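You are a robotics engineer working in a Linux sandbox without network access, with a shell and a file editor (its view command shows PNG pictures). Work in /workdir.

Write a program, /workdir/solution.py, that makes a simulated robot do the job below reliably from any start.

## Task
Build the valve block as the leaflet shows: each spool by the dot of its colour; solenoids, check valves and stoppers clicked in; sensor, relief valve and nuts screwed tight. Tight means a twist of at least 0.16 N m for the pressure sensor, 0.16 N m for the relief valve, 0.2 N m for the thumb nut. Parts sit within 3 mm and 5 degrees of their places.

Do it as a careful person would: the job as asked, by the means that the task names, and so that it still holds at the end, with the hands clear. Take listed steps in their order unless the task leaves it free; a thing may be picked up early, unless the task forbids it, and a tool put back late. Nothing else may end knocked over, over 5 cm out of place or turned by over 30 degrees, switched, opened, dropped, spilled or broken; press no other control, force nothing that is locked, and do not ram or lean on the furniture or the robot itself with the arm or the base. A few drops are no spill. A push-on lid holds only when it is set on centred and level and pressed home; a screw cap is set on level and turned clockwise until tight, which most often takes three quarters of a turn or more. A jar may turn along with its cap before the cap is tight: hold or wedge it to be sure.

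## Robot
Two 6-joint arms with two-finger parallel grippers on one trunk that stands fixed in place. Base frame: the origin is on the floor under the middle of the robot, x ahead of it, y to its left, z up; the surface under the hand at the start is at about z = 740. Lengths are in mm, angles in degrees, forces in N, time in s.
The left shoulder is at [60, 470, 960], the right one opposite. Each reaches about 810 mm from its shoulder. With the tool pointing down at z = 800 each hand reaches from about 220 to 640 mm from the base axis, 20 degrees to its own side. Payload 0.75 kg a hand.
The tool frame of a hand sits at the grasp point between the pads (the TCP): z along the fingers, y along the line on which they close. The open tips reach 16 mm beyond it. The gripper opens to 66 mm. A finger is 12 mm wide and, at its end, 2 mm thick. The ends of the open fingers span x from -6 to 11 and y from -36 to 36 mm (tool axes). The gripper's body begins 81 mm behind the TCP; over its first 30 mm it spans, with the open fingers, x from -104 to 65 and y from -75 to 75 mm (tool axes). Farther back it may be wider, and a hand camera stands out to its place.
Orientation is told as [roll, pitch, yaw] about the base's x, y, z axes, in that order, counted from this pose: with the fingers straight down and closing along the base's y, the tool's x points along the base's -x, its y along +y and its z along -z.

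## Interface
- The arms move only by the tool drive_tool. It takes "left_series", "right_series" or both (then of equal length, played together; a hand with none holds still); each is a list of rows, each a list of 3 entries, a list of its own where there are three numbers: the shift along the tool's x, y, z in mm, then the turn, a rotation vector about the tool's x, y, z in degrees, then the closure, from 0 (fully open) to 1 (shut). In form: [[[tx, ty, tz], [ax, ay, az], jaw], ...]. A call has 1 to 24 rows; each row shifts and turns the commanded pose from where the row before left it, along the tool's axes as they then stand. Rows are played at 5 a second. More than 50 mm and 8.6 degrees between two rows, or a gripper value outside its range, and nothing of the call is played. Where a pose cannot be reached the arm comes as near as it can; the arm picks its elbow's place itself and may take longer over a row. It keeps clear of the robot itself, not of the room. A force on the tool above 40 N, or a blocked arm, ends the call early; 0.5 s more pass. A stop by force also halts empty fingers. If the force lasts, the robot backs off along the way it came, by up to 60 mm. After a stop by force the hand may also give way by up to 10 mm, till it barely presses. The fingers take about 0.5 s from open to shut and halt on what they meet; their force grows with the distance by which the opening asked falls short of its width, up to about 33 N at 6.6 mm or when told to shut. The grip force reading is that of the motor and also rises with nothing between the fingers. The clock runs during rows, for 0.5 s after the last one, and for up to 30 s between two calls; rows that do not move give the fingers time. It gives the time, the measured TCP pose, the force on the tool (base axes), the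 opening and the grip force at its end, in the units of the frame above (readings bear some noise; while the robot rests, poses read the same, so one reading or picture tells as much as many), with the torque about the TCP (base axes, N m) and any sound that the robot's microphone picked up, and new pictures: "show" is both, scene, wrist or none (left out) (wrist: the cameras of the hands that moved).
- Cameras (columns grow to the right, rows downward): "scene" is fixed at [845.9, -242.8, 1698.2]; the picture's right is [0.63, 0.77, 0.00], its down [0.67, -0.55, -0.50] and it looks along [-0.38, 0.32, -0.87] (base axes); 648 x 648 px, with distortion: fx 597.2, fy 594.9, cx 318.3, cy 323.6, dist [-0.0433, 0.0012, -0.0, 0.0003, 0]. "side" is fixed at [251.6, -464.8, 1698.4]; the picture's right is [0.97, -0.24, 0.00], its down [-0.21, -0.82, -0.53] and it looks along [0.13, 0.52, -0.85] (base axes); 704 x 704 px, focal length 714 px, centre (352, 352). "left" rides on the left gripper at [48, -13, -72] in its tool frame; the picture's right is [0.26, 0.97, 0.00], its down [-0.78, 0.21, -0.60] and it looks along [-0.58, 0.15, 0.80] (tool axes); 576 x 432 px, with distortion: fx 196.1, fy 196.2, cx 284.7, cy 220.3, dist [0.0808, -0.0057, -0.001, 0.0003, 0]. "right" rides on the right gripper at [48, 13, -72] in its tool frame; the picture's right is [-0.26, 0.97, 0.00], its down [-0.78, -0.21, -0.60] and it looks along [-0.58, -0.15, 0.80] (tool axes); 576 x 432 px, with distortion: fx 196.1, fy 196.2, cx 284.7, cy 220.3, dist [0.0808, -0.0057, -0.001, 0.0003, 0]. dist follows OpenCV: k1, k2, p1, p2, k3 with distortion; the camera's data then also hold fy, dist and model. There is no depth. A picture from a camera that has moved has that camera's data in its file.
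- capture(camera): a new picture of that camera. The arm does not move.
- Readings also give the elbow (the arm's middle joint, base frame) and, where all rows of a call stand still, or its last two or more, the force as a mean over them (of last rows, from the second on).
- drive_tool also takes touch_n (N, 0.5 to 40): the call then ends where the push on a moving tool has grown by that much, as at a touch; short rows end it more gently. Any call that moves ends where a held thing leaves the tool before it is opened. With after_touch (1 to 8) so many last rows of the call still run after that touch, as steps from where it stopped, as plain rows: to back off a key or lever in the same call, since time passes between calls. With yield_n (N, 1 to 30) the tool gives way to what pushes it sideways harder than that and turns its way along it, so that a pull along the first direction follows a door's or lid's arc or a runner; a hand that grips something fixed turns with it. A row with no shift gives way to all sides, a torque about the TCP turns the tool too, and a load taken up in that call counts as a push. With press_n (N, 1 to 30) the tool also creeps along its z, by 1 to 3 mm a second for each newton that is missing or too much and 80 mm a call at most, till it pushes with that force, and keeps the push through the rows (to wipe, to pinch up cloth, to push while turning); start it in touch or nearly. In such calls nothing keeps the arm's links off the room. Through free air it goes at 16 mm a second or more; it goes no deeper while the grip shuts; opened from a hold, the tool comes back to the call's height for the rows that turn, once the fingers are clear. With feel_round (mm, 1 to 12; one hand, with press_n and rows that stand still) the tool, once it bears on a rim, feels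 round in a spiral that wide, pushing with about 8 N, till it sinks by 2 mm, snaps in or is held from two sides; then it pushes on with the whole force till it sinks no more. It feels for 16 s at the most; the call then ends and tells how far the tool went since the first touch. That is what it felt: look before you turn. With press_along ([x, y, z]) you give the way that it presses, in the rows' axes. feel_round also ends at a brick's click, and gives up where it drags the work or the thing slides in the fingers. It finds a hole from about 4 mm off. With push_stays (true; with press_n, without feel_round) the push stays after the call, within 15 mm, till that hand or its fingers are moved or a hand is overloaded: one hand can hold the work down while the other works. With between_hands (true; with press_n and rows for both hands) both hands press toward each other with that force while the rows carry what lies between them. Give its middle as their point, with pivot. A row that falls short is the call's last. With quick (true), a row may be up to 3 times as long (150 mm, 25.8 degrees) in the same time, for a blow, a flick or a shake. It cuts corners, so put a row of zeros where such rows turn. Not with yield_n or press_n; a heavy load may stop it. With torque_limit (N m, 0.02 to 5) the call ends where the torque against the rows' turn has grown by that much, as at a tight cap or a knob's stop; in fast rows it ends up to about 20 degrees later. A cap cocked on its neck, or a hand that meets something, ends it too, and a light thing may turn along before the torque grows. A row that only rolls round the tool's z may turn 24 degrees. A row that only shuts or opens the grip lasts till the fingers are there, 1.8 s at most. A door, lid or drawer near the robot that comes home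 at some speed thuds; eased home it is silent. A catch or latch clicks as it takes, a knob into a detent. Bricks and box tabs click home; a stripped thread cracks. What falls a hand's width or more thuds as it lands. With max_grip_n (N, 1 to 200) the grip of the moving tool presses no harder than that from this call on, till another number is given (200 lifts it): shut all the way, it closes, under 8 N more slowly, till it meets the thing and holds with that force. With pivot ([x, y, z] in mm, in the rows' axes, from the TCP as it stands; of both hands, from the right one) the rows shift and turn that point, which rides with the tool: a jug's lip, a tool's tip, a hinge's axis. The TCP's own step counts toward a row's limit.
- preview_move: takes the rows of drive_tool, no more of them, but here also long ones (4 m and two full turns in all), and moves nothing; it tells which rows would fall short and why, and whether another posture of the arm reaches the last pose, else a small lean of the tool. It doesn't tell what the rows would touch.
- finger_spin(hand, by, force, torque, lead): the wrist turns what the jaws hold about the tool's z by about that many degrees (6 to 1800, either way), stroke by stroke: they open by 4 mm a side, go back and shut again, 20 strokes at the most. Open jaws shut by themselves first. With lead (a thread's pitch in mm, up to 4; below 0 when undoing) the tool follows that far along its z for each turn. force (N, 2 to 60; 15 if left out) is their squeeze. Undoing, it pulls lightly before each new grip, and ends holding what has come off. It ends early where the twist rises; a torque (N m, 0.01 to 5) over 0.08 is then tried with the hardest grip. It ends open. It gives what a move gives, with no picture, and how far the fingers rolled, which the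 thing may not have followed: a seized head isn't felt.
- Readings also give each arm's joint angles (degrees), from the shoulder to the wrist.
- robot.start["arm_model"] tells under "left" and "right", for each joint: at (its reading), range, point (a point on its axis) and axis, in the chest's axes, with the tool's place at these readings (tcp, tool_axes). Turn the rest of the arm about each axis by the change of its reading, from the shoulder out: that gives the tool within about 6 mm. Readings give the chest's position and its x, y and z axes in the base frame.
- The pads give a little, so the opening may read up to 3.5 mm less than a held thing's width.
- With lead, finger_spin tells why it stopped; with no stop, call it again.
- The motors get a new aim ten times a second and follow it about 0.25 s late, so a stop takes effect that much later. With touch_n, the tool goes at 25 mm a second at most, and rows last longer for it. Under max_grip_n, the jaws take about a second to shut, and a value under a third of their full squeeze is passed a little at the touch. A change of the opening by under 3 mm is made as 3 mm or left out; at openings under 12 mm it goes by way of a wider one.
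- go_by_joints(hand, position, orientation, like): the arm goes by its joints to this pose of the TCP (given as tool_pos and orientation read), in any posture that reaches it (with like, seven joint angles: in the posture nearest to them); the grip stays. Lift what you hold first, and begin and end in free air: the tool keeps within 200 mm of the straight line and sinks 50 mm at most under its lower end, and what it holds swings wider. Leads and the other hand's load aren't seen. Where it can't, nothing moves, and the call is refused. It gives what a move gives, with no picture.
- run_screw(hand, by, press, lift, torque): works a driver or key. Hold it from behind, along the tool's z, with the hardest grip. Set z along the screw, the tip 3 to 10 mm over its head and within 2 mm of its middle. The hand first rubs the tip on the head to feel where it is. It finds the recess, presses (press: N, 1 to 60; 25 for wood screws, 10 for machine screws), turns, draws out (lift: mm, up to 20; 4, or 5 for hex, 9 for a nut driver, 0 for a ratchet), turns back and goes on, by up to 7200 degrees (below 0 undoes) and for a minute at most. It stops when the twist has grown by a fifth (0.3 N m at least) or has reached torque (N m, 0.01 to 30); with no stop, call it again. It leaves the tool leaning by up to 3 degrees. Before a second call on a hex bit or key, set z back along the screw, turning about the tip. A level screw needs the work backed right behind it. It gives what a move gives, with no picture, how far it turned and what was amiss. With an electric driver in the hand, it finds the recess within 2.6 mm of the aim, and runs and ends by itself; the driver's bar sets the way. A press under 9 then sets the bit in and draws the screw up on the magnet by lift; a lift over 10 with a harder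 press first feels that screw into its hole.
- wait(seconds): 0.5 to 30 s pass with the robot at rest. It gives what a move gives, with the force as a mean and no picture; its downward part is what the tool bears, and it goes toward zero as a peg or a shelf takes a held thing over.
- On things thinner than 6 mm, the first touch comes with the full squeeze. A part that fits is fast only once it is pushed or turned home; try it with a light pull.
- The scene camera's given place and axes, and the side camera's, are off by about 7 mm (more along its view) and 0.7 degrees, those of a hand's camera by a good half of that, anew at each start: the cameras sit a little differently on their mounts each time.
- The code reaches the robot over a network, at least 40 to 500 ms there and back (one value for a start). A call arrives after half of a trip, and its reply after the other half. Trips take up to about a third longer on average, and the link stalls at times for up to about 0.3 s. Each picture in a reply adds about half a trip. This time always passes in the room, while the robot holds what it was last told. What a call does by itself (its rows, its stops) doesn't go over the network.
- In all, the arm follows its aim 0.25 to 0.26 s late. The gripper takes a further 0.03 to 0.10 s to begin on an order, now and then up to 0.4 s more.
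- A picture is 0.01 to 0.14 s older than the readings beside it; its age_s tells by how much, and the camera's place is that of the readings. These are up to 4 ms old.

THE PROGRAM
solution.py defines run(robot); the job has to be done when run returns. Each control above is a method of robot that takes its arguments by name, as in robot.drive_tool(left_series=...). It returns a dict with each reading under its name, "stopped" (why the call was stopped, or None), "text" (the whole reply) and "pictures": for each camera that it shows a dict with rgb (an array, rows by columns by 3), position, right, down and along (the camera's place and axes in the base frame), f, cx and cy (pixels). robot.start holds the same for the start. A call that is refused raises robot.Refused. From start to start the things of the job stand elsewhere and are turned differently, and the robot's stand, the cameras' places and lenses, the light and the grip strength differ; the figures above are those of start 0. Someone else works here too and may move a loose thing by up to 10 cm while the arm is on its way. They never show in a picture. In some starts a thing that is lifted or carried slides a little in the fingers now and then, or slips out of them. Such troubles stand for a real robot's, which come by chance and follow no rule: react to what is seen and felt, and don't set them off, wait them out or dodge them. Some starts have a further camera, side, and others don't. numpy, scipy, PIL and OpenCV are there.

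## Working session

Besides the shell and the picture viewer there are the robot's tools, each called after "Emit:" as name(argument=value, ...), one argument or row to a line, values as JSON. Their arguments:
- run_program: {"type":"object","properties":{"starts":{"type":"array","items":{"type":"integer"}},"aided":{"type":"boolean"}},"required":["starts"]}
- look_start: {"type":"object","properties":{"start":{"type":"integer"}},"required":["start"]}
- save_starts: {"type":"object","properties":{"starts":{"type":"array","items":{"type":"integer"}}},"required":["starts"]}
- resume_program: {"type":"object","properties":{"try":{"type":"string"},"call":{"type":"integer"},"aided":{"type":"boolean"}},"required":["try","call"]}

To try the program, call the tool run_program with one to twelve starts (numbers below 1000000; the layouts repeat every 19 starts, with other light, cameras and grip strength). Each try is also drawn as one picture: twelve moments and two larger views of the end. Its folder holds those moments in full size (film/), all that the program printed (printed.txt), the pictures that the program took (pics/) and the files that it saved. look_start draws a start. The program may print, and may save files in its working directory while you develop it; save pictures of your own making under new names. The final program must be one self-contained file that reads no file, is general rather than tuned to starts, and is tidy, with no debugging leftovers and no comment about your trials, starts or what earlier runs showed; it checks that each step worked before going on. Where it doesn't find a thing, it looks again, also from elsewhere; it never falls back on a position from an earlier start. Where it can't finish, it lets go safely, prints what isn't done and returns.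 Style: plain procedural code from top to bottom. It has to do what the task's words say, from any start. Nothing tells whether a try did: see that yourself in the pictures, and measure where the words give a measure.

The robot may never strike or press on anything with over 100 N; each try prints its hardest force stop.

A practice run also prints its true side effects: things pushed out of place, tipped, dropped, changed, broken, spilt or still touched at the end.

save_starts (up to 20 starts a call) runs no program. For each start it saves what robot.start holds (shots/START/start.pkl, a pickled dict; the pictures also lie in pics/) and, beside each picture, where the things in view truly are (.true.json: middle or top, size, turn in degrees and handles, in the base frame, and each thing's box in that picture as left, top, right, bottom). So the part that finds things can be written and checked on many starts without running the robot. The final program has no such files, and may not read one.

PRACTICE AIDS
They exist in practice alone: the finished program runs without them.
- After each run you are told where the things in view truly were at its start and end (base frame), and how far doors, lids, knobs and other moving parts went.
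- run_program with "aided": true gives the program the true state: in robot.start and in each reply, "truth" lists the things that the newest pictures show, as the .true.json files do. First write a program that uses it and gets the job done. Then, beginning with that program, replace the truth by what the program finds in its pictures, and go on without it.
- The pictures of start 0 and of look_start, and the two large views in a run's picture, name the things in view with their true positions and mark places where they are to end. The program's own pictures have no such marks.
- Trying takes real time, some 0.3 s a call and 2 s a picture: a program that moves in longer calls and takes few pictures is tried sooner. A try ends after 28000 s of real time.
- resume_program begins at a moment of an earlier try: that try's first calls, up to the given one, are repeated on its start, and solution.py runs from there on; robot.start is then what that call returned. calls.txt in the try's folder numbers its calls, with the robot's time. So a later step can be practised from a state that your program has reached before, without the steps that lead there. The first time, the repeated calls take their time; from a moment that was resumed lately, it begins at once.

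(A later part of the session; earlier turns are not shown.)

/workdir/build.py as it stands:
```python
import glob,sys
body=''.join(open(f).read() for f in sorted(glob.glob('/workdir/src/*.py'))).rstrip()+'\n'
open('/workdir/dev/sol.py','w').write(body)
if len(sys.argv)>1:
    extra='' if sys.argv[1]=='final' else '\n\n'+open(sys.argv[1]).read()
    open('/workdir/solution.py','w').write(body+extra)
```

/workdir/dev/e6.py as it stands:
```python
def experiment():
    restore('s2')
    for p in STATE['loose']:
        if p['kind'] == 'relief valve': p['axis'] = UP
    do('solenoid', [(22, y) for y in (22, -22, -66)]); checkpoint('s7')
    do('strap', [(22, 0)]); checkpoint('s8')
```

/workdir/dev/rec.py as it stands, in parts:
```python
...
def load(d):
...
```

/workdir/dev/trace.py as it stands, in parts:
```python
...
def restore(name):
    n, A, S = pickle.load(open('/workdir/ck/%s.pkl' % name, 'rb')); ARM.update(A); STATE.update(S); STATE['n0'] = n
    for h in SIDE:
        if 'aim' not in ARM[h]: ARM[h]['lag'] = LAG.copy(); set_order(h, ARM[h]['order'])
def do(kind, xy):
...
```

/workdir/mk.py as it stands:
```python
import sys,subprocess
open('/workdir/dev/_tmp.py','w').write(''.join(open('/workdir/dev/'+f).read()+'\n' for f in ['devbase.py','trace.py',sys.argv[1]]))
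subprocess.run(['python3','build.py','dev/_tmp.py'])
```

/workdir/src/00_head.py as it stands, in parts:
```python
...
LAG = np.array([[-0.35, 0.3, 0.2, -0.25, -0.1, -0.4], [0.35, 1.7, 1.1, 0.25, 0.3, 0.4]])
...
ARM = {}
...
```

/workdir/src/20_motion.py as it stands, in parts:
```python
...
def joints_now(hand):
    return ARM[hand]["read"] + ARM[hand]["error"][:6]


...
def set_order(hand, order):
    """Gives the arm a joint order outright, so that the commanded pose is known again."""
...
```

```bash
cd /workdir && cat src/30_fixtures.py src/35_bench.py
```

```text
# ---------------------------------------------------------------- pictures

def make_view(picture, camera):
    """A picture with its camera's data, placed by the present calibration."""
    u, _, v = np.linalg.svd(np.array([picture["right"], picture["down"], picture["along"]], float).T)
    view = {"camera": camera, "rgb": np.ascontiguousarray(picture["rgb"]), "time": STATE["time"],
            "f": np.array([picture["f"], picture.get("fy", picture["f"])], float),
            "centre": np.array([picture["cx"], picture["cy"]], float),
            "dist": np.array(picture.get("dist", np.zeros(5)), float),
            "told": (np.array(picture["position"], float), u @ v),
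            "read": {hand: arm["read"].copy() for hand, arm in ARM.items()},
            "width": {hand: arm["width"] for hand, arm in ARM.items()}}
    place_view(view)
    return view


def place_view(view):
    camera = view["camera"]
    if camera in SIDE:
        view["p"], view["axes"] = camera_pose(camera, view["read"][camera], ARM[camera]["error"])
    else:
        error = STATE["camera error"][camera]
        view["p"], view["axes"] = view["told"][0] + error[:3], turn(error[3:]) @ view["told"][1]
    view["hidden"] = hidden_pixels(view)
    view.pop("evidence", None)


def outline(view, points, widen=0):
    """A mask of the pixels that the convex body round some points covers."""
    mask = np.zeros(view["rgb"].shape[:2], np.uint8)
    c = (points - view["p"]) @ view["axes"]
    uv = pixels(view, c[c[:, 2] > 0.3 * np.linalg.norm(c, axis=1)])
    if len(uv) > 2:
        hull = cv2.convexHull(uv.round().astype(np.int32))
        cv2.fillConvexPoly(mask, hull, 1)
        if widen:
            cv2.polylines(mask, [hull], True, 1, 2 * widen)
    return mask


def hidden_pixels(view):
    """The pixels that show the robot itself."""
    hidden = 0
    for hand, arm in ARM.items():
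        elbow, wrist, p, axes = arm_points(hand, view["read"][hand] + arm["error"][:6])
        for finger in finger_points(view["width"][hand]):
            hidden = hidden | outline(view, p + finger[finger[:, 2] > -65] @ axes.T, 3 if arm["calibrated"] else 14)
        if hand != view["camera"]:
            hidden = hidden | outline(view, p + body_points(hand) @ axes.T, 3)
            ball = np.vstack([ring(8), UP, -UP]) * 50
            for ends in ((STATE["shoulder"][hand], elbow), (elbow, wrist)):
                hidden = hidden | outline(view, np.vstack([end + ball for end in ends]))
    return hidden


def unseen(view, uv):
    return sample(view["hidden"], uv, 1) > 0


# ---------------------------------------------------------------- fixtures and calibration

def mark_points(name, count, scale=1.0, extra=0.0):
    marks = FIXTURES[name]["marks"]
    return (marks * [1, 1, 0])[:, None] + ring(count)[None] * (marks[:, 2] * scale + extra)[:, None, None]


def log_green(view):
    if "log green" not in view:
        view["log green"] = np.log(cv2.GaussianBlur(view["rgb"][..., 1].astype(np.float32), (0, 0), 0.7) + 10)
    return view["log green"]


def find_fixture(view, name):
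    """Looks over the whole bench for a fixture's pattern of marks. Gives the match and its pose."""
    step, z = 2.0, TABLE_Z + FIXTURES[name]["top"]
    xs, ys = np.arange(150, 900, step), np.arange(-800, 800, step)
    grid = np.stack(np.meshgrid(xs, ys, [z], indexing="ij"), -1)[:, :, 0]
    uv = project(view, grid)
    flat = sample(log_green(view), uv)
    pale = sample(cv2.GaussianBlur(view["rgb"].min(2), (0, 0), 0.7), uv).astype(np.float32)
    pale = np.clip(pale / np.percentile(pale[pale > 0], 97), 0, 0.8)
    contrast = {}
    for radius in np.unique(FIXTURES[name]["marks"][:, 2].round()):
        around = np.zeros((21, 21), np.uint8)
        around[tuple((10 + ring(12)[:, :2].T * (radius + 4) / step).round().astype(int))] = 1
        inside = cv2.GaussianBlur(flat, (0, 0), radius / step / 3)
        level = np.clip(cv2.erode(flat, around) - inside, 0, 0.35) * cv2.erode(pale, around) ** 2
        contrast[radius] = cv2.dilate(level, np.ones((3, 3))) / (0.35 * 0.64)
    best = (0.0, None)
    corners = np.array([[1, 1], [1, -1], [-1, 1], [-1, -1]]) * (np.array(FIXTURES[name]["half"]) - 6)
    for yaw in np.arange(-30, 31, 2.0):
        total, face = 0, 0
        for mark in FIXTURES[name]["marks"]:
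            shift = np.round(about(2, yaw)[:2, :2] @ mark[:2] / step).astype(int)
            total = total + np.roll(contrast[mark[2].round()], -shift, (0, 1))
        for corner in corners:
            face = face + np.roll(pale, -np.round(about(2, yaw)[:2, :2] @ corner / step).astype(int), (0, 1)) / 3.2
        total = cv2.GaussianBlur(total * face ** 2, (0, 0), 0.8) / len(FIXTURES[name]["marks"])
        at = np.unravel_index(total.argmax(), total.shape)
        if total[at] > best[0]:
            best = (float(total[at]), np.append(grid[at], yaw))
    return best


def catch_fixture(view, name, degrees):
    """Turns and shifts a view's camera until the fixture's marks fall on dark spots of the picture."""
    image, marks = log_green(view), len(FIXTURES[name]["marks"])
    points = np.concatenate([mark_points(name, 4, 0.5), mark_points(name, 8, 1.0, 3.0)], 1)
    c = (on_fixture(name, points).reshape(-1, 3) - view["p"]) @ view["axes"]

    def score(x):
        uv = pixels(view, (c - x[:, None, 3:]) @ turn(x[:, :3])).reshape(len(x), marks, 12, 2)
        value, out = sample(image, uv), unseen(view, uv).any(2)
        step = np.sort(value[..., 4:], 2)[..., :4].mean(2) - value[..., :4].mean(2)
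        return (np.clip(step, -0.1, 0.4) * ~out).sum(1)

    pans, rolls = np.arange(-degrees, degrees + 0.1, 1.0), np.arange(-2, 3) * degrees / 3.5
    x = np.stack(np.meshgrid(pans, pans, rolls, [0], [0], [0]), -1).reshape(-1, 6)
    x = x[np.argsort(-score(x))[:12]]
    random = np.random.default_rng(0)
    distance = np.linalg.norm(c, axis=1).mean()
    for size in (1.0, 1.0, 0.7, 0.7, 0.5, 0.5, 0.3, 0.2):
        jump = random.normal(size=(len(x), 30, 6)) * [0.6, 0.6, 1.2, 5, 5, 5] * size
        jump[..., :2] += np.degrees(jump[..., [4, 3]] * [1, -1] / distance)
        jump[:, 0] = 0
        tried = x[:, None] + jump
        scores = score(tried.reshape(-1, 6)).reshape(len(x), -1)
        x = tried[np.arange(len(x)), scores.argmax(1)]
    x = x[scores.max(1).argmax()]
    return view["p"] + view["axes"] @ x[3:], view["axes"] @ turn(x[:3])


def mark_edges(view, name, reach):
    """Points on the rims of a fixture's marks, each with the edge found near it and the rim's normal there."""
    points = on_fixture(name, mark_points(name, 24))
    uv = project(view, points)
    along = np.roll(uv, -1, 1) - np.roll(uv, 1, 1)
    normal = unit(along[..., ::-1] * [1, -1])
    normal *= np.sign(((uv - uv.mean(1, keepdims=True)) * normal).sum(-1, keepdims=True))
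    offsets = np.arange(-reach - 1, reach + 1.01, 0.25)
    line = uv[:, :, None] + normal[:, :, None] * offsets[:, None]
    green = sample(view["rgb"][..., 1].astype(np.float32), line)
    slope = ndimage.gaussian_filter1d(green, 2.5, axis=2, order=1)[..., 4:-4]
    k = slope.argmax(2)
    inner = np.clip(k, 1, slope.shape[2] - 2)
    a, b, c = (np.take_along_axis(slope, (inner + d)[..., None], 2)[..., 0] for d in (-1, 0, 1))
    offset = offsets[inner + 4] + 0.125 * (a - c) / np.minimum(a - 2 * b + c, -1e-6)
    outer = green[..., -3:].mean(2)
    good = ((k == inner) & (b > 0.012 * outer) & ~unseen(view, line).any(2)
            & (np.linalg.norm(along, axis=2).min(1, keepdims=True) > 0.7))
    if good.any():
        good &= outer > 0.55 * np.percentile(outer[good], 75)
    return points[good], (uv + normal * offset[..., None])[good], normal[good], np.nonzero(good)[0]


def fit_fixture(view, name, start, spread, reaches):
    """The camera pose that puts a fixture's marks on their edges in the picture, with its certainty."""
    trial = dict(view)
    trial["p"], trial["axes"] = start
    prior, x = np.diag(1 / np.repeat(spread, 3) ** 2), np.zeros(6)
    for reach in reaches:
        points, found, normal, mark = mark_edges(trial, name, reach)
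        if len(points) < 30:
            return None
        for _ in range(3):
            tried = x + np.vstack([np.zeros(6), np.eye(6) * 0.01])
            c = (points - start[0] - tried[:, None, :3]) @ (turn(tried[:, 3:]) @ start[1])
            miss = ((pixels(view, c) - found) * normal).sum(2)
            slope = (miss[1:] - miss[0]).T / 0.01
            weight = 1 / (1 + (miss[0] / (0.25 * reach)) ** 2)
            information = slope.T @ (slope * weight[:, None])
            x = x - np.linalg.solve(information + prior, slope.T @ (weight * miss[0]) + prior @ x)
        trial["p"], trial["axes"] = start[0] + x[:3], turn(x[3:]) @ start[1]
    hits = np.bincount(mark[np.abs(miss[0]) < 0.6], minlength=len(FIXTURES[name]["marks"]))
    return {"p": trial["p"], "axes": trial["axes"], "information": information, "marks": int((hits >= 13).sum()),
            "points": int(hits.sum())}


def sight(view, name, degrees):
    """Measures a view against a fixture and keeps that for the calibration. Tells whether it worked."""
    if degrees > 2:
        fit = fit_fixture(view, name, catch_fixture(view, name, degrees), (30.0, 8.0), (4, 3, 2, 2))
    else:
        fit = fit_fixture(view, name, (view["p"], view["axes"]), (4.0, 1.5), (4, 3, 2, 2))
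    if fit is None or fit["marks"] < (7 if name == "block" else 4):
        return False
    pose, frame = STATE["fixture"][name], about(2, STATE["fixture"][name][3])
    scatter = np.linalg.inv(fit["information"] + np.eye(6) * 1e-4) * 1.5 + np.diag(np.repeat([0.25, 0.06], 3) ** 2)
    STATE["sightings"].append({"camera": view["camera"], "read": view["read"].get(view["camera"]), "told": view["told"], "fixture": name,
                               "p": frame.T @ (fit["p"] - pose[:3]), "axes": frame.T @ fit["axes"],
                               "weight": np.linalg.cholesky(np.linalg.inv(scatter)).T})
    return True


def calibrate():
    """Fits the arms' joint and camera errors and the fixtures' places to all sightings."""
    cameras, names = list(STATE["camera error"]), list(STATE["fixture"])
    x = np.concatenate([ARM[hand]["error"] for hand in SIDE] + [STATE["camera error"][c] for c in cameras]
                       + [STATE["fixture"][n] for n in names])
    first = 24 + 6 * len(cameras)
    spread = np.concatenate([[1.5, 1.0, 1.0, 4, 3, 4, 5, 5, 5, 0.4, 0.4, 0.4]] * 2
                            + [[8, 8, 10, 0.7, 0.7, 0.7]] * len(cameras) + [[200, 200, 1.0, 20]] * len(names))
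    expected = np.append(np.zeros(first), x[first:])
    expected[first + 2::4] = [TABLE_Z + FIXTURES[n]["top"] for n in names]

    def misses(x):
        out = []
        for seen in STATE["sightings"]:
            if seen["camera"] in SIDE:
                at = 12 * list(SIDE).index(seen["camera"])
                p, axes = camera_pose(seen["camera"], seen["read"], x[:, at:at + 12])
            else:
                at = 24 + 6 * cameras.index(seen["camera"])
                p, axes = seen["told"][0] + x[:, at:at + 3], turn(x[:, at + 3:at + 6]) @ seen["told"][1]
            pose = x[:, first + 4 * names.index(seen["fixture"]):][:, :4]
            frame = about(2, pose[:, 3])
            miss = np.hstack([p - pose[:, :3] - apply(frame, seen["p"]), turn_vector(axes @ back(frame @ seen["axes"]))])
            out.append(miss @ seen["weight"].T)
        return np.stack(out, 1)

    for scale in (1e3, 30, 10, 5, 4, 4):
        miss = misses(x + np.vstack([np.zeros(len(x)), np.eye(len(x)) * 0.01]))
        slope = (miss[1:] - miss[0]).reshape(len(x), -1).T / 0.01
        weight = np.repeat(1 / (1 + (miss[0] ** 2).sum(1) / scale ** 2), 6)
        information = slope.T @ (slope * weight[:, None]) + np.diag(spread ** -2.0)
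        x = x - np.linalg.solve(information, slope.T @ (weight * miss[0].ravel()) + (x - expected) / spread ** 2)
    for k, hand in enumerate(SIDE):
        ARM[hand]["error"] = x[12 * k:12 * k + 12].copy()
    for k, camera in enumerate(cameras):
        STATE["camera error"][camera] = x[24 + 6 * k:30 + 6 * k].copy()
    for k, name in enumerate(names):
        STATE["fixture"][name] = x[first + 4 * k:first + 4 * k + 4].copy()
    STATE["scatter"] = np.linalg.inv(information)
    return np.linalg.norm(miss[0], axis=1)


def begin(robot):
    start = robot.start
    STATE.clear()
    STATE.update({"robot": robot, "fixture": {}, "sightings": [], "gain": {}, "stirred": [], "loose": [], "fitted": [], "click": -1.0,
                  "camera error": {camera: np.zeros(6) for camera in start["pictures"] if camera not in SIDE},
                  "shoulder": {hand: np.array([0.0, 0.0, start["chest position"][2]]) + start["arm_model"][hand]["point"][1]
                               for hand in SIDE}})
    for hand in SIDE:
        ARM[hand] = {"error": np.zeros(12), "jaw": 0.0, "held": None, "calibrated": False, "lag": LAG.copy()}
    take_readings(start)
    for arm in ARM.values():
        arm.update(order=arm["read"].copy(), aim=arm["read"].copy(), way=np.zeros(6))


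# ---------------------------------------------------------------- colours and the bench

def bench_grid(step):
    block = STATE["fixture"]["block"]
    xs, ys = np.arange(block[0] - 320, block[0] + 480, step), np.arange(block[1] - 800, block[1] + 800, step)
    return np.stack(np.meshgrid(xs, ys, [TABLE_Z], indexing="ij"), -1)[:, :, 0]


def balance_colours(views):
    """Finds each camera's colour gains from the mat round the block."""
    grid = bench_grid(12).reshape(-1, 3)
    grid = grid[(np.abs(grid[:, :2] - STATE["fixture"]["block"][:2]) < [200, 550]).all(1)]
    for camera in {view["camera"] for view in views}:
        seen = []
        for view in views:
            if view["camera"] == camera:
                uv = project(view, grid)
                seen.append(sample(view["rgb"], uv[in_picture(view, uv, 2) & ~unseen(view, uv)]) + 1.0)
        seen = np.concatenate(seen + [MAT_RGB[None]])
        green = seen[:, 1] / np.maximum(seen[:, 0], 0.9 * seen[:, 2]) * (seen[:, 1] > 50)
        STATE["gain"][camera] = MAT_RGB / np.median(seen[green >= np.percentile(green, 95) - 0.07], 0)


def likelihoods(view):
    """Log likelihood of each pixel under each colour."""
    if "colour table" not in STATE:
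        red, blue, level = np.meshgrid(np.arange(80) * 0.03 - 0.9, np.arange(90) * 0.03 - 1.6, np.arange(32) * 0.1 + 2.5,
                                       indexing="ij")
        STATE["colour table"] = np.array([
            10 * (-np.log(su * sw * (high - low)) - 4 * np.log(1 + (((red - u) / su) ** 2 + ((blue - w) / sw) ** 2) / 6)
                  - 3 * np.log(1 + ((level - np.clip(level, low, high)) / 0.2) ** 2)).ravel()
            for u, su, w, sw, low, high in COLOURS.values()]).round().astype(np.int16)
    smooth = cv2.GaussianBlur(view["rgb"].astype(np.float32), (0, 0), 0.6)
    r, g, b = cv2.split(cv2.log(smooth * STATE["gain"][view["camera"]].astype(np.float32) + 10))
    code = ((np.clip((r - g + 0.915) / 0.03, 0, 79).astype(np.int32) * 90 + np.clip((b - g + 1.615) / 0.03, 0, 89).astype(np.int32)) * 32
            + np.clip((np.maximum(np.maximum(r, g), b) - 2.45) / 0.1, 0, 31).astype(np.int32))
    return STATE["colour table"].take(code, 1)


def box_points(pose, half):
    edge = np.linspace(-1, 1, 7)
    rim = np.array([(x, y, 0) for x in edge for y in edge if max(abs(x), abs(y)) == 1]) * np.append(half, 0)
    top = pose[:3] + rim @ about(2, pose[3]).T
    return np.vstack([top, top * [1, 1, 0] + UP * TABLE_Z])


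def leaflet_points(pose, local):
    return np.append(pose[..., :2], pose[..., :1] * 0 + TABLE_Z, -1)[..., None, :] + local @ back(about(2, pose[..., 2]))


def evidence(view):
    """For each colour, how much more a pixel looks like it than like the bare scene there: -100 to 100."""
    if "evidence" not in view:
        like = likelihoods(view)
        coarse = np.stack(np.meshgrid(*(np.arange(0, size, 4.0) + 1.5 for size in like.shape[:0:-1])), -1)
        spot = on_level(view, coarse, TABLE_Z)[..., :2]
        low, high = STATE["bench"]
        bench = cv2.resize(((spot > low) & (spot < high)).all(-1).astype(np.uint8), like.shape[:0:-1], interpolation=0)
        if "leaflet" in STATE:
            corners = np.array([(x, y * LEAFLET_HALF, z) for y in np.linspace(-1, 1, 7)
                                for x, z in ((0, 0), (LEAFLET_LEAN / 2, LEAFLET_HEIGHT / 2), (LEAFLET_LEAN, LEAFLET_HEIGHT), (LEAFLET_DEPTH, 0))])
            bench[outline(view, leaflet_points(STATE["leaflet"], corners), 4) > 0] = 0
        front = on_fixture("block", [(x, y, z) for y in (-85, -30, 30, 85) for x, z in ((-48, -15), (-48, -45), (-64, -45))])
        ground = {"tray": 1 - bench, "steel": 1 - bench, "black": 1 - bench, "red": 0 * bench, "blue": 0 * bench}
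        for pose, half, colour in fixed_boxes():
            covered = outline(view, box_points(pose, half), 2)
            for name in {"tray": ("tray",), "steel": ("steel", "black", "tray"), "black": ("black",)}[colour]:
                ground[name] = ground[name] | covered
        for y in BORE_Y:
            covered = outline(view, on_fixture("block", ring(8) * 6 + [DOT_X, y, 0]), 2)
            ground["red"], ground["blue"] = ground["red"] | covered, ground["blue"] | covered
        bare = np.maximum(like[0], -40)
        for name, covered in ground.items():
            bare = np.where(covered, np.maximum(bare, like[CLASSES.index(name)]), bare)
        rival = np.maximum(like.max(0) - 25, bare)
        view["evidence"] = np.clip(3 * (like - rival), -100, 100).astype(np.int8)
        view["bench"] = bench & ~outline(view, front, 2) if view["p"][0] < front[:, 0].max() else bench
    return view["evidence"]


def mat_pixels(view):
    """1 where a pixel looks like the mat, -1 where it doesn't, 0 where the robot hides it."""
    like = likelihoods(view)
    return np.where(view["hidden"], 0, np.sign(like[0] - like[1:].max(0))).astype(np.float32)


def find_bench(views):
    """Finds the mat's extent, the cells where it was seen bare, and the leaflet's stand."""
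    grid, mats = bench_grid(6), [mat_pixels(view) for view in views]
    votes = np.array([sample(mat, project(view, grid)) * (rays(view, project(view, grid))[..., 2] < -0.35) for view, mat in zip(views, mats)])
    bare = (votes > 0.5).sum(0) > 0.3 * (votes < -0.5).sum(0)
    labels, _ = ndimage.label(ndimage.binary_opening(bare, np.ones((4, 4))))
    mat = labels == np.bincount(labels[labels > 0]).argmax()
    rows, columns = (np.nonzero(mat.sum(k) > 0.2 * mat.sum(k).max())[0] for k in (1, 0))
    STATE["bench"] = (grid[rows[0], columns[0], :2], grid[rows[-1], columns[-1], :2])

    across = np.linspace(-1, 1, 9) * (LEAFLET_HALF - 6)
    card = np.array([(h * LEAFLET_LEAN, y, h * LEAFLET_HEIGHT) for h in (0.02, 0.1, 0.5, 0.95) for y in across])
    round_it = np.array([(x, y, 0) for x in (-6, -25) for y in across]
                        + [(x, side * (LEAFLET_HALF + y), 0) for x in (3, 20) for y in (6, 20) for side in (1, -1)])
    sign = np.append(-np.ones(len(card)), np.ones(len(round_it)))

    def score(poses):
        points = leaflet_points(poses, np.vstack([card, round_it]))
        return sum(sample(mat, project(view, points)) @ sign for view, mat in zip(views, mats))

    block = STATE["fixture"]["block"]
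    poses = np.stack(np.meshgrid(block[0] + np.arange(110, 380, 22), block[1] + np.arange(-300, 301, 50), np.arange(-24, 25, 8)), -1)
    poses = poses.reshape(-1, 3)
    random = np.random.default_rng(0)
    for size in (1, 1, 0.5, 0.5, 0.25, 0.15):
        poses = poses[np.argsort(-score(poses))[:6]]
        poses = np.vstack([poses, (poses + random.normal(size=(25, 6, 3)) * [10, 25, 4] * size).reshape(-1, 3)])
    STATE["leaflet"] = poses[score(poses).argmax()]
    STATE["heights"] = height_map()
```

```bash
cd /workdir && cat src/40_parts.py; cat dev/rec.py dev/off.py
```

```text
# ---------------------------------------------------------------- the shape of the parts

def stack(kind):
    """Lower ends, upper ends, radii and colours of a part's cylinders; heights count from its middle."""
    key = ("stack", kind)
    if key not in STATE:
        tops, radii, colours = zip(*SHAPES[kind]["stack"])
        tops = np.array(tops, float)
        STATE[key] = (np.append(0, tops[:-1]) - tops[-1] / 2, tops - tops[-1] / 2, np.array(radii, float),
                      np.array([CLASSES.index(colour) for colour in colours]))
    return STATE[key]


def half_length(kind):
    return SHAPES[kind]["stack"][-1][0] / 2


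def frames(kind, p, axis, eye):
    """For parts seen from an eye: axes toward the eye (up for the strap), sideways and along, and the angle of view."""
    toward = unit(eye - p) if kind != "strap" else UP
    along = (toward * axis).sum(-1, keepdims=True)
    front = unit(toward - along * axis + 1e-7 * cross(axis, np.array([0.3, 0.5, 0.8])))
    return np.stack([front, cross(axis, front), axis + 0 * front], -2), np.degrees(np.arccos(np.clip(along[..., 0], -1, 1)))


def cast_strap(part, origin, directions):
    frame = frames("strap", part["p"], part["axis"], None)[0]
    start, way = (origin - part["p"]) @ frame.T, directions @ frame.T + 1e-9
    distance = (np.linspace(-0.5, 0.5, 7) * STRAP_THICKNESS - start[..., :1]) / way[..., :1]
    side, along = (np.abs(start[..., k, None] + distance * way[..., k, None]) for k in (1, 2))
    solid = np.hypot(np.maximum(side - 4, 0), np.maximum(along - 97, 0)) < 11
    for y, radius in STRAP_HOLES:
        solid &= np.hypot(side, along - y) > radius
    distance = np.where(solid, distance, np.inf).min(-1)
    return distance, CLASSES.index("blue") * np.isfinite(distance)


def cast(part, origin, directions):
    """How far lines run till they meet a part (infinite if they don't), and the colour there (0 if they don't)."""
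    if part["kind"] == "strap":
        return cast_strap(part, origin, directions)
    low, high, radii, colours = stack(part["kind"])
    origin = origin - part["p"]
    height, rise = origin @ part["axis"], directions @ part["axis"] + 1e-9
    start, way = origin - height[..., None] * part["axis"], directions - rise[..., None] * part["axis"]
    speed = (way * way).sum(-1) + 1e-12
    nearest = -(start * way).sum(-1) / speed
    room = (radii ** 2 - ((start + nearest[..., None] * way) ** 2).sum(-1, keepdims=True)) / speed[..., None]
    chord = np.sqrt(np.maximum(room, 0))
    ends = [(end - height[..., None]) / rise[..., None] for end in (low, high)]
    entry = np.maximum(np.minimum(*ends), nearest[..., None] - chord)
    entry[(room <= 0) | (entry > np.minimum(np.maximum(*ends), nearest[..., None] + chord))] = np.inf
    distance, colour = entry.min(-1), colours[entry.argmin(-1)]
    met = np.isfinite(distance)
    gone = np.where(met, distance, 0)
    level, radius = height + gone * rise, np.linalg.norm(start + gone[..., None] * way, axis=-1)
    for end, hole in zip((low[0], high[-1]), SHAPES[part["kind"]]["holes"]):
        colour = np.where((np.abs(level - end) < 0.01) & (radius < hole), CLASSES.index("hole"), colour)
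    return distance, colour * met


def rims(kind):
    """Points on the sharp edges of a part, in its own frame, and the edges' directions there."""
    key = ("rims", kind)
    if key not in STATE:
        points, tangents = [], []
        if kind == "strap":
            circle = ring(20)[:, [2, 0, 1]]
            flat = [circle * radius + UP * y for y, radius in STRAP_HOLES] + [circle * 11 + np.sign(circle.round(6)) * [0, 4, 97]]
            flat += [np.array([(0, 15 * side, z) for z in np.arange(-90, 91, 7.5)]) for side in (1, -1)]
            ways = [cross(np.array([1.0, 0, 0]), circle)] * (len(flat) - 2) + [UP + 0 * flat[-1]] * 2
            points = [line + [x * STRAP_THICKNESS, 0, 0] for line in flat for x in (0.5, -0.5)]
            tangents = [way for way in ways for _ in range(2)]
        else:
            low, high, radii, _ = stack(kind)
            circles = {(round(z, 2), r) for ends in (low, high) for z, r in zip(ends, radii)}
            for z, r in sorted(circles | set(zip((low[0], high[-1]), SHAPES[kind]["holes"]))):
                circle = ring(2 * int(r * 1.2))
                points.append(circle * r + UP * z)
                tangents.append(cross(UP, circle))
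        STATE[key] = np.concatenate(points), np.concatenate(tangents)
    return STATE[key]


def hull_points(part):
    return part["p"] + rims(part["kind"])[0] @ frames(part["kind"], part["p"], part["axis"], part["p"] + UP)[0]


def template(kind):
    """Points spread over the face that a part shows from each angle of view, with their colours and the area of each."""
    key = ("template", kind)
    if key not in STATE:
        part, size, rows = {"kind": kind, "p": np.zeros(3), "axis": UP}, half_length(kind) + 10, []
        spread = (np.arange(2400)[:, None] * [0.7548777, 0.5698403] % 1 * 2 - 1) * [16, size]
        for angle in np.arange(0, 181, 10) if kind != "strap" else [90]:
            toward = about(1, angle) @ UP
            aims = spread @ np.array([[0, 1, 0], cross(toward, np.array([0.0, 1, 0]))])
            if kind == "strap":
                aims = aims[np.isfinite(cast({**part, "axis": np.array([1.0, 0, 0])}, aims[:, ::-1] + UP * 50, -UP)[0])]
                points, colour = aims + [STRAP_THICKNESS / 2, 0, 0], np.full(len(aims), CLASSES.index("blue"))
            else:
                distance, colour = cast(part, toward * 220, unit(aims - toward * 220))
                points = toward * 220 + unit(aims - toward * 220)[colour > 0] * distance[colour > 0, None]
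                colour = colour[colour > 0]
            take = np.arange(110) % len(points)
            rows.append((points[take], colour[take], 64 * size * len(points) / len(spread) / len(take)))
        STATE[key] = [np.array(column * (19 // len(rows))) for column in zip(*rows)]
    return STATE[key]


def part_edges(part, view):
    """Points on a part's outline and on the borders between its colours: place, pixel, normal, colours in and out."""
    frame = frames(part["kind"], part["p"], part["axis"], view["p"])[0]
    away = (view["p"] - part["p"]) @ frame[0]
    points, tangents = ([a] for a in rims(part["kind"]))
    for low, high, radius, _ in zip(*stack(part["kind"])):
        for side in (1, -1) if away > radius and part["kind"] != "strap" else ():
            z = np.arange(low + 1.2, high - 0.5, 2.5)[:, None]
            points.append(np.array([radius / away, side * np.sqrt(1 - (radius / away) ** 2), 0]) * radius + UP * z)
            tangents.append(UP + 0 * z)
    points, tangents = part["p"] + np.concatenate(points) @ frame, np.concatenate(tangents) @ frame
    line = points - view["p"]
    across = unit(cross(line, tangents))
    reach, colour = cast(part, view["p"], unit(line + np.array([-0.15, 0.15, -1.3, 1.3])[:, None, None] * across))
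    keep = ((reach[:2].min(0) > np.linalg.norm(line, axis=1) - 1.5) & (colour[0] != colour[1])
            & (colour[:2] == colour[2:]).all(0))
    flip = np.where((colour[:2] == CLASSES.index("hole")).any(0) & (colour[:2] > 0).all(0), colour[0] == CLASSES.index("hole"), reach[3] < reach[2])
    points, tangents, across, colour, flip = points[keep], tangents[keep], across[keep], colour[:2, keep], flip[keep]
    uv, ahead, beside = project(view, points + 0.1 * np.array([0 * across, tangents, np.where(flip[:, None], -across, across)]))
    normal = unit((ahead - uv)[:, ::-1] * [1, -1])
    normal *= np.sign(((beside - uv) * normal).sum(1, keepdims=True))
    return (points, uv, normal) + tuple(np.where(flip, colour[::-1], colour))


# ---------------------------------------------------------------- finding the parts

def pixel_index(view, uv):
    """Flat indices of the pixels nearest to places in a picture."""
    height, width = view["rgb"].shape[:2]
    return (np.minimum(np.maximum(uv[..., 1] + 0.5, 0), height - 1).astype(np.int32) * width
            + np.minimum(np.maximum(uv[..., 0] + 0.5, 0), width - 1).astype(np.int32))


def part_pixels(view, part):
    points = hull_points(part)
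    along = (points - part["p"]) @ part["axis"]
    if part["kind"] == "strap":
        return outline(view, points, 1)
    mask = 0
    for low, high, radius, _ in zip(*stack(part["kind"])):
        thin = np.linalg.norm(points - part["p"] - along[:, None] * part["axis"], axis=1) < radius + 0.1
        mask = mask | outline(view, points[thin & (along > low - 0.1) & (along < high + 0.1)], 1)
    return mask


def free_pixels(view, others):
    """The pixels that are taken neither by the robot nor by the other parts."""
    taken = view["hidden"].copy()
    taken[[0, -1]] = taken[:, [0, -1]] = 1
    for part in others:
        if in_picture(view, project(view, part["p"]), -150):
            taken |= part_pixels(view, part)
    view["free"] = taken == 0
    return view


def match(kind, p, axis, views):
    """For many poses of a part: the area that the views show in its colours, and the area that they could show."""
    points, colours, areas = template(kind)
    shown = possible = 0
    for view in views:
        frame, angle = frames(kind, p, axis, view["p"])
        row = np.round(angle / 10).astype(int)
        world = (p[:, None] + points[row] @ frame).astype(np.float32)
        index = pixel_index(view, project(view, world))
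        free = view["free"].take(index) & (world[..., 2] > height_at(STATE["heights"], world) - 1)
        value = evidence(view).take(colours[row] * view["free"].size + index)
        weight = free * np.where(colours == CLASSES.index("steel"), 0.4, 1.0)[row] * areas[row, None]
        shown, possible = shown + (weight * value).sum(1) / 100, possible + weight.sum(1)
    return shown / len(views), possible / len(views)


def gap_below(kind, p, axis):
    """How far parts in these poses float above the table and fixtures; negative where they sink into them."""
    if kind == "strap":
        under = p[:, None] + axis[:, None] * np.arange(-100, 101, 8.0)[:, None] - UP * STRAP_THICKNESS / 2
    else:
        low, high, radii, _ = stack(kind)
        down = unit(axis * axis[:, 2:] - UP + 1e-6)
        along = np.linspace(low, high, 3).T
        under = p[:, None, None] + axis[:, None, None] * along[..., None] + down[:, None, None] * radii[:, None, None]
        under = under.reshape(len(p), -1, 3)
    return (under[..., 2] - height_at(STATE["heights"], under)).min(1)


def oddness(kind, p, axis):
    """How unlikely it is that parts rest in these poses, from 0 up."""
    gap = gap_below(kind, p, axis)
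    pocket = (axis[:, 2] > 0.98) & (height_at(STATE["heights"], p) > TABLE_Z + 14)
    gap = np.where(pocket & (gap < 0), np.minimum(gap + 14, 0), gap)
    tilt = np.degrees(np.arccos(np.clip(np.abs(axis[:, 2]), 0, 1)))
    return (np.minimum(np.abs(gap) / 25, 1.5) + np.minimum(np.minimum(tilt, 90 - tilt) / 150, 0.1)
            + 0.05 * (axis[:, 2] < -0.5))


def best_views(views, p, count):
    """The views that show a place best."""
    around, rated = p + np.vstack([ring(4) * 9, UP * 8]), []
    for k, view in enumerate(views):
        uv = project(view, around)
        if in_picture(view, uv, 2).any() and view["time"] >= stirred(p):
            seen = (in_picture(view, uv, 2) & ~unseen(view, uv) & in_sight(STATE["heights"], around, view["p"])).mean()
            if seen > 0.5:
                rated.append((np.linalg.norm(view["p"] - p) / view["f"][0] / seen ** 3, k))
    return [views[k] for coarse, k in sorted(rated)[:count] if coarse < 3.2]


def stirred(p):
    """The last time at which things are known to have moved near a place."""
    return max([time for place, time in STATE["stirred"] if np.linalg.norm(place[:2] - p[:2]) < 45], default=-1.0)


def climb(kind, p, axis, views, sizes):
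    """Random search from the best of some poses of a part. Gives the part with its merit."""
    random, area = np.random.default_rng(0), template(kind)[2].mean() * 110
    turning = 150 / half_length(kind)
    for size in tuple(sizes) + (0,):
        shown, possible = match(kind, p, axis, views)
        merit = shown - 0.5 * area * oddness(kind, p, axis)
        best = np.argsort(-merit)[:3]
        if size:
            p, axis = np.repeat(p[best], 14, 0), np.repeat(axis[best], 14, 0)
            jump = random.normal(size=(2, len(p), 3)) * size * (np.arange(len(p)) % 14 > 0)[:, None]
            jump[:, 1::2, 2] = 0
            jump[1, 1::2] *= np.abs(axis[1::2, 2:]) < 0.99
            p, axis = p + jump[0] * 2.5, unit(axis + jump[1] * np.radians(turning))
    k = best[0]
    return {"kind": kind, "p": p[k], "axis": axis[k], "merit": merit[k], "share": merit[k] / max(possible[k], 0.3 * area)}


def guesses(kind, colour, view, pixel):
    """Poses of a part in which its piece of some colour lies behind a pixel."""
    low, high, radii, colours = stack(kind)
    along = np.average((low + high) / 2, weights=(high - low) * radii * (colours == colour))
    axes = np.vstack([UP, -UP, ring(16), unit(ring(10) + UP * 0.7)]) if kind != "strap" else ring(72)[:36]
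    ray = rays(view, pixel)
    places = view["p"] + ray * ((TABLE_Z + np.arange(4, 100, 4.0) - view["p"][2]) / min(ray[2], -0.05))[:, None]
    p, axes = (places[:, None] - along * axes).reshape(-1, 3), np.tile(axes, (len(places), 1))
    if kind == "strap":
        p, axes = (p + axes * np.arange(-60, 61, 15.0)[:, None, None]).reshape(-1, 3), np.tile(axes, (9, 1))
    likely = oddness(kind, p, axes) < 0.24
    return p[likely], axes[likely]


def blobs(view, colours, least, most):
    """Patches of some colours that nothing explains yet: coarseness of the view there, pixel, place on the bench."""
    mask = (evidence(view)[colours].max(0) > 55) & view["free"] & (view["bench"] > 0)
    _, _, stats, middles = cv2.connectedComponentsWithStats(cv2.morphologyEx(mask.astype(np.uint8), cv2.MORPH_OPEN, np.ones((3, 3))))
    if len(stats) < 2:
        return []
    places = on_level(view, middles[1:], TABLE_Z + 18)
    scale = np.linalg.norm(places - view["p"], axis=1) / view["f"][0]
    area = stats[1:, 4] * scale ** 2
    return [(scale[k] + 60 / area[k], middles[k + 1], places[k]) for k in np.nonzero((area > least) & (area < most) & (scale < 2.6))[0]]


def explain(kinds, colours, view, pixel, place, views):
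    """The parts that could lie behind a patch of colour, the likeliest first."""
    near = [view] + [other for other in best_views(views, place, 3) if other is not view][:2]
    options = []
    for kind in kinds:
        p, axes = guesses(kind, [colour for colour in colours if colour in stack(kind)[3]][0], view, pixel)
        if len(p):
            options.append(climb(kind, p, axes, near, (1,)))
    top = max([part["merit"] for part in options], default=0)
    found = []
    for part in options:
        if part["share"] > 0.03 and part["merit"] > 0.4 * top:
            near = best_views(views, part["p"], 4) or [view]
            for way in (1, -1) if part["kind"] in ("nut", "stopper") else (1,):
                best = climb(part["kind"], part["p"][None], way * part["axis"][None], near, (1.5, 1, 0.6, 0.3))
                found.append({**best, "views": near})
    return sorted(found, key=lambda part: -part["merit"])


def find_parts(fresh, views, known, wanted):
    """Finds further parts of the wanted kinds (so many of each) among the unexplained patches of the fresh views."""
    wanted, found, doubtful = dict(wanted), [], []
    for view in views:
        free_pixels(view, known)

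    def accept(part):
        wanted[part["kind"]] -= 1
        found.append(part)
        for view in views:
            if in_picture(view, project(view, part["p"]), -150):
                view["free"] &= part_pixels(view, part) == 0
        for other in doubtful:
            if np.linalg.norm(other["p"] - part["p"]) < half_length(part["kind"]) + 80:
                other.update(climb(other["kind"], other["p"][None], other["axis"][None], other["views"], ()))

    for names, least, most in ((("blue",), 900, 1e5), (("orange",), 50, 900), (("blue",), 50, 2000), (("plum", "red"), 50, 1200),
                               (("yellow", "brass"), 50, 1500), (("black",), 170, 2500)):
        colours, tried = [CLASSES.index(name) for name in names], []
        kinds = [kind for kind in wanted if np.isin(stack(kind)[3], colours).any() and (kind == "strap") == (least > 500)]
        if not any(wanted[kind] > 0 for kind in kinds):
            continue
        seeds = [(view,) + blob for view in fresh for blob in blobs(view, colours, least, most)]
        for view, _, pixel, place in sorted(seeds, key=lambda seed: seed[1]):
            open_kinds = [kind for kind in kinds if wanted[kind] > 0]
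            ray = rays(view, pixel)
            again = sum(np.linalg.norm(cross(spot - view["p"], ray)) < 14 for spot in tried)
            if not open_kinds or not view["free"].take(pixel_index(view, pixel)) or again > 1:
                continue
            options = explain(open_kinds, colours, view, pixel, place, views)
            tried.append(options[0]["p"] if options else place)
            if options and options[0]["share"] > 0.45 and len(options[0]["views"]) > 1 and not any(
                    overlap(options[0], other) for other in known + found):
                accept(options[0])
            else:
                doubtful += options
    while doubtful:
        doubtful.sort(key=lambda part: part["merit"] * max(part["share"], 0) * (len(part["views"]) > 1 or 0.6))
        part = doubtful.pop()
        if part["share"] > 0.2 and wanted[part["kind"]] > 0 and not any(overlap(part, other) for other in known + found):
            accept(part)
    return found


def overlap(one, other):
    """Whether the cores of two parts run through each other."""
    cores = [part["p"] + part["axis"] * np.linspace(-1, 1, 15)[:, None] * (half_length(part["kind"]) - 6) for part in (one, other)]
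    return np.linalg.norm(cores[0][:, None] - cores[1], axis=2).min() < 8


def found_edges(part, view, reach):
    """The edges of a part that a view shows: point, pixel found, normal and weight."""
    points, uv, normal, inner, outer = part_edges(part, view)
    offsets = np.arange(-reach - 2, reach + 2.01, 0.5)
    line = uv[:, None] + normal[:, None] * offsets[:, None]
    index, strength = pixel_index(view, line), evidence(view).reshape(len(CLASSES), -1)
    inside = (strength[inner[:, None], index] - strength[outer[:, None], index] * (outer > 0)[:, None]) / 100.0
    step = ndimage.convolve1d(inside, [-1, -1, -1, -1, 0, 1, 1, 1, 1], axis=1)[:, 4:-4] / 4
    colour = np.sqrt(sample(view["rgb"], line).astype(np.float32))
    slope = np.linalg.norm(ndimage.gaussian_filter1d(colour, 1.2, axis=1, order=1), axis=2)[:, 4:-4]
    value = slope * np.clip(step, 0, 1) * view["free"].ravel()[index][:, 4:-4]
    k = np.clip(value.argmax(1), 1, value.shape[1] - 2)
    a, b, c = (value[np.arange(len(k)), k + d] for d in (-1, 0, 1))
    offset = offsets[k + 4] + np.clip(0.25 * (a - c) / np.minimum(a - 2 * b + c, -1e-6), -0.5, 0.5)
    free = np.take_along_axis(view["free"].ravel()[index], k[:, None] + [1, 4, 7], 1).all(1)
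    good = ((b >= np.maximum(a, c)) & (b > 0.05) & free & (points[:, 2] > height_at(STATE["heights"], points) - 0.5)
            & in_sight(STATE["heights"], points + UP, view["p"]))
    return points[good], (uv + normal * offset[:, None])[good], normal[good], np.minimum(b[good] / 0.3, 1)


def fit_part(part, views, reaches, prior):
    """Moves a part onto its edges in the views. The prior gives further misses for trial places and axes."""
    p, axis, steps = part["p"], part["axis"], np.vstack([np.zeros(5), np.eye(5) * 0.01])
    for reach in reaches:
        scales = [np.linalg.norm(view["p"] - p) / view["f"][0] for view in views]
        edges = [found_edges({**part, "p": p, "axis": axis}, view, np.ceil(max(reach / scale, 1.5)))
                 for view, scale in zip(views, scales)]
        across, x = np.array(square_to(axis)), np.zeros(5)
        for _ in range(3):
            tried = x + steps
            turns = turn(tried[:, 3:] @ across)
            misses = [prior(p + tried[:, :3], turns @ axis)]
            weights = [np.ones(misses[0].shape[1])]
            for view, scale, (points, found, normal, weight) in zip(views, scales, edges):
                moved = p + tried[:, None, :3] + (points - p) @ back(turns)
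                misses.append(((project(view, moved) - found) * normal).sum(2) * scale)
                weights.append(weight / (1 + (misses[-1][0] / max(0.25 * reach, 0.5 * scale)) ** 2)
                               * 25 / max(weight.sum(), 25) / (0.2 + 0.6 * scale) ** 2)
            miss, weight = np.hstack(misses), np.concatenate(weights)
            slope = (miss[1:] - miss[0]).T / 0.01
            information = slope.T @ (slope * weight[:, None]) + np.diag([0.02] * 3 + [0.004] * 2)
            x = x - np.linalg.solve(information, slope.T @ (weight * miss[0]))
        p, axis = p + x[:3], turn(x[3:] @ across) @ axis
    return {**part, "p": p, "axis": axis, "scatter": np.linalg.inv(information)}


def refine(part, views):
    """The exact pose of a resting part. One that nearly stands or lies level is taken to do so."""
    kind = part["kind"]

    def resting(weight, level):
        def prior(p, axis):
            tilt = np.degrees(axis[:, :2] if abs(axis[0, 2]) > 0.7 else axis[:, 2:])
            gap = gap_below(kind, p[:1], axis[:1]) + p[:, 2] - p[0, 2]
            return np.column_stack([tilt * level, gap * weight * (abs(gap[0]) < 5)])
        return prior

    part = fit_part(part, views, (4, 2.5, 1.5), resting(0.4, 0.03))
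    tilt = angle_between(part["axis"], UP)
    if min(tilt, abs(tilt - 90), 180 - tilt) < min(110 / half_length(kind), 8):
        part = fit_part(part, views, (1.5,), resting(0.7, 2.0))
    shown, possible = match(kind, part["p"][None], part["axis"][None], views)
    return {**part, "share": shown[0] / max(possible[0], 1.0), "seen": possible[0] / (template(kind)[2].mean() * 110)}


"""Development recorder: keeps each call and reply (pictures as png) in the try's folder."""
import pickle, os, time, cv2, numpy as np
class Rec:
    def __init__(s,robot):
        s.r=robot; s.Refused=robot.Refused; s.start=robot.start; s.n=0; s.note={}
        os.makedirs('my',exist_ok=True); s.f=open('log.pkl','wb'); s.put('start',{},robot.start,0)
    def put(s,name,kw,rep,dt):
        d=dict(rep); pics={}
        for c,p in (rep.get('pictures') or {}).items():
            fn=f'my/{s.n:04d}_{c}.png'; cv2.imwrite(fn,np.ascontiguousarray(p['rgb'][:,:,::-1]),[cv2.IMWRITE_PNG_COMPRESSION,1])
            pics[c]={k:v for k,v in p.items() if k!='rgb'}; pics[c]['file']=fn
        d['pictures']=pics
        pickle.dump(dict(n=s.n,name=name,kw=kw,rep=d,dt=dt,note=s.note),s.f); s.f.flush(); s.note={}
    def __getattr__(s,name):
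        def call(**kw):
            t=time.time(); rep=getattr(s.r,name)(**kw); s.n+=1; s.put(name,kw,rep,time.time()-t); return rep
        return call
def load(d):
    out=[]
    with open(d+'/log.pkl','rb') as f:
        while True:
            try: out.append(pickle.load(f))
            except EOFError: break
    for e in out:
        for p in e['rep']['pictures'].values(): p['file']=d+'/'+p['file']
    return out
def rgb(p): return cv2.imread(p['file'])[:,:,::-1].copy()
import os; os.environ['OPENBLAS_NUM_THREADS']='1'
import sys,pickle,time,json,glob; sys.path.insert(0,'/workdir/dev')
from sol import *; import sol
from rec import load, rgb
np.set_printoptions(precision=2,suppress=True,linewidth=170)
class Fake:
    def __init__(s,st): s.start=st
def shot(s):
    d=pickle.load(open(f'/workdir/shots/{s}/start.pkl','rb')); begin(Fake(d)); return d
def truth(s):
    seen={}
    for f in glob.glob(f'/workdir/shots/{s}/pics/*.true.json'):
        for t in json.load(open(f))['things']: seen[(t['name'],tuple(t['centre']))]=t
    return list(seen.values())
def pic(p): return dict(p,rgb=rgb(p))
def save(a,n='a'): cv2.imwrite(f'/workdir/v/{n}.png',np.ascontiguousarray(a[:,:,::-1]))
def tile(ims,cols):
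    h=max(i.shape[0] for i in ims); w=max(i.shape[1] for i in ims); W=np.zeros((h*((len(ims)+cols-1)//cols),w*cols,3),np.uint8)
    for k,i in enumerate(ims): W[k//cols*h:k//cols*h+i.shape[0],k%cols*w:k%cols*w+i.shape[1]]=i
    return W
def session(d, calls=None):
    """loads a try with its final calibration; gives the views"""
    L=load(d); A,S=pickle.load(open(d+'/cal.pkl','rb')); STATE.clear(); ARM.update(A); STATE.update(S)
    for k in [k for k in STATE if isinstance(k,tuple)]: del STATE[k]
    for a in ARM.values(): a['calibrated']=True
    V=[]
    for e in L:
        take_readings(e['rep'])
        if calls is not None and e['n'] not in calls: continue
        for c,p in e['rep']['pictures'].items():
            v=make_view(pic(p),c); v['n']=e['n']; v['note']=e['note']; v['truth']=e['rep'].get('truth'); V.append(v)
    return V,L
NAMES={'shift solenoid':'solenoid','oil strainer':'strainer','port stopper':'stopper','thumb nut':'nut','pressure sensor':'sensor','retaining strap':'strap'}
def truth_parts(L):
    seen={}
    for e in L:
        for t in e['rep'].get('truth') or []: seen[(t['name'],tuple(t['centre']))]=t
    return list(seen.values())
def to_mine(T):
    """truth entries in the calibrated frame"""
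    B=STATE['fixture']['block']; B0=np.array([round((B[0]-45)/50)*50+45,round(B[1]/50)*50,797.])
    return [dict(t,kind=NAMES.get(t['name'],t['name']),p=on_fixture('block',np.array(t['centre'])-B0)) for t in T]
def crop(v,tg,k=3,half=40,up=UP):
    d=unit(tg-v['p']); r=unit(np.cross(d,up+[1e-3,0,0])); u=np.cross(r,d)
    g=np.arange(-half,half,1/k); X=tg+g[None,:,None]*r-g[:,None,None]*u
    return cv2.remap(v['rgb'],project(v,X).astype(np.float32),None,cv2.INTER_CUBIC),X
def overlay(v,part,k=4,half=40,up=UP):
    im,X=crop(v,part['p'],k,half,up); t,c=cast(part,v['p'],unit(X-v['p'])); t=np.minimum(t,1e4)
    e=(c!=np.roll(c,1,0))|(c!=np.roll(c,1,1))|(np.abs(t-np.roll(t,1,0))>3)|(np.abs(t-np.roll(t,1,1))>3)
    o=im.copy(); o[e]=(255,255,255); return im,o
```

```bash
cd /workdir && python3 - <<'E'
s=open('dev/trace.py').read()
s=s.replace("if 'aim' not in ARM[h]: ARM[h]['lag'] = LAG.copy(); set_order(h, ARM[h]['order'])","if 'aim' not in ARM[h]: ARM[h].update(lag=LAG.copy(), aim=joints_now(h), way=np.zeros(6)); set_order(h, ARM[h]['order'])")
open('dev/trace.py','w').write(s)
E
python3 mk.py e6.py; ls runs; python3 - <<'E'
import pickle
n,A,S=pickle.load(open('/workdir/ck/s2.pkl','rb')); print(n,list(S)); print({h:list(a) for h,a in A.items()})
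for p in S['loose']: print(p['kind'],p['p'].round(),p['axis'].round(2))
print(S['fitted'])
E
```

```text
002_start0
003_start0
003_start15
003_start2
003_start8
004_start0
004_start10
005_start0
005_start10
006_start0
006_start1
006_start10
006_start11
006_start2
006_start3
006_start4
006_start5
006_start6
006_start7
006_start8
006_start9
007_start0
008_start0
009_start0
010_start0
011_start0
012_start0
013_start0
014_start0
015_start0
133 ['fixture', 'sightings', 'gain', 'stirred', 'loose', 'fitted', 'camera error', 'shoulder', 'time', 'scatter', 'rest', 'heights', 'bench', 'leaflet', 'n0']
{'left': ['error', 'jaw', 'held', 'calibrated', 'lag', 'read', 'width', 'force', 'torque', 'order', 'body', 'frozen'], 'right': ['error', 'jaw', 'held', 'calibrated', 'lag', 'read', 'width', 'force', 'torque', 'order', 'body']}
strap [324. 100. 759.] [-0.01  1.    0.  ]
solenoid [279. 328. 755.] [0.99 0.05 0.1 ]
solenoid [602. 100. 756.] [ 0.08 -0.99  0.06]
relief valve [ 527. -147.  774.] [-0.07 -0.04  1.  ]
stopper [ 349. -132.  751.] [0. 0. 1.]
stopper [547.  54. 751.] [0. 0. 1.]
nut [310. -83. 755.] [0. 0. 1.]
nut [ 356. -300.  753.] [-0. -0. -1.]
check valve [368. -64. 750.] [-0.95  0.3  -0.  ]
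check valve [ 362. -233.  750.] [-0.1   0.99  0.  ]
sensor [ 628. -260.  753.] [0.77 0.64 0.  ]
solenoid [677. 343. 756.] [ 0.94 -0.33 -0.01]
strainer [556. 140. 764.] [ 0.   -0.01  1.  ]
[{'kind': 'red spool', 'p': array([470.33977848, 167.35677278, 783.73393521]), 'axis': array([0., 0., 1.])}, {'kind': 'blue spool', 'p': array([470.60388242, 123.35756541, 783.73393521]), 'axis': array([0., 0., 1.])}, {'kind': 'red spool', 'p': array([470.86798636,  79.35835804, 783.73393521]), 'axis': array([0., 0., 1.])}, {'kind': 'blue spool', 'p': array([471.1320903 ,  35.35915067, 783.73393521]), 'axis': array([0., 0., 1.])}, {'kind': 'solenoid', 'p': array([470.33977848, 167.35677278, 819.23393521]), 'axis': array([0., 0., 1.])}]
```

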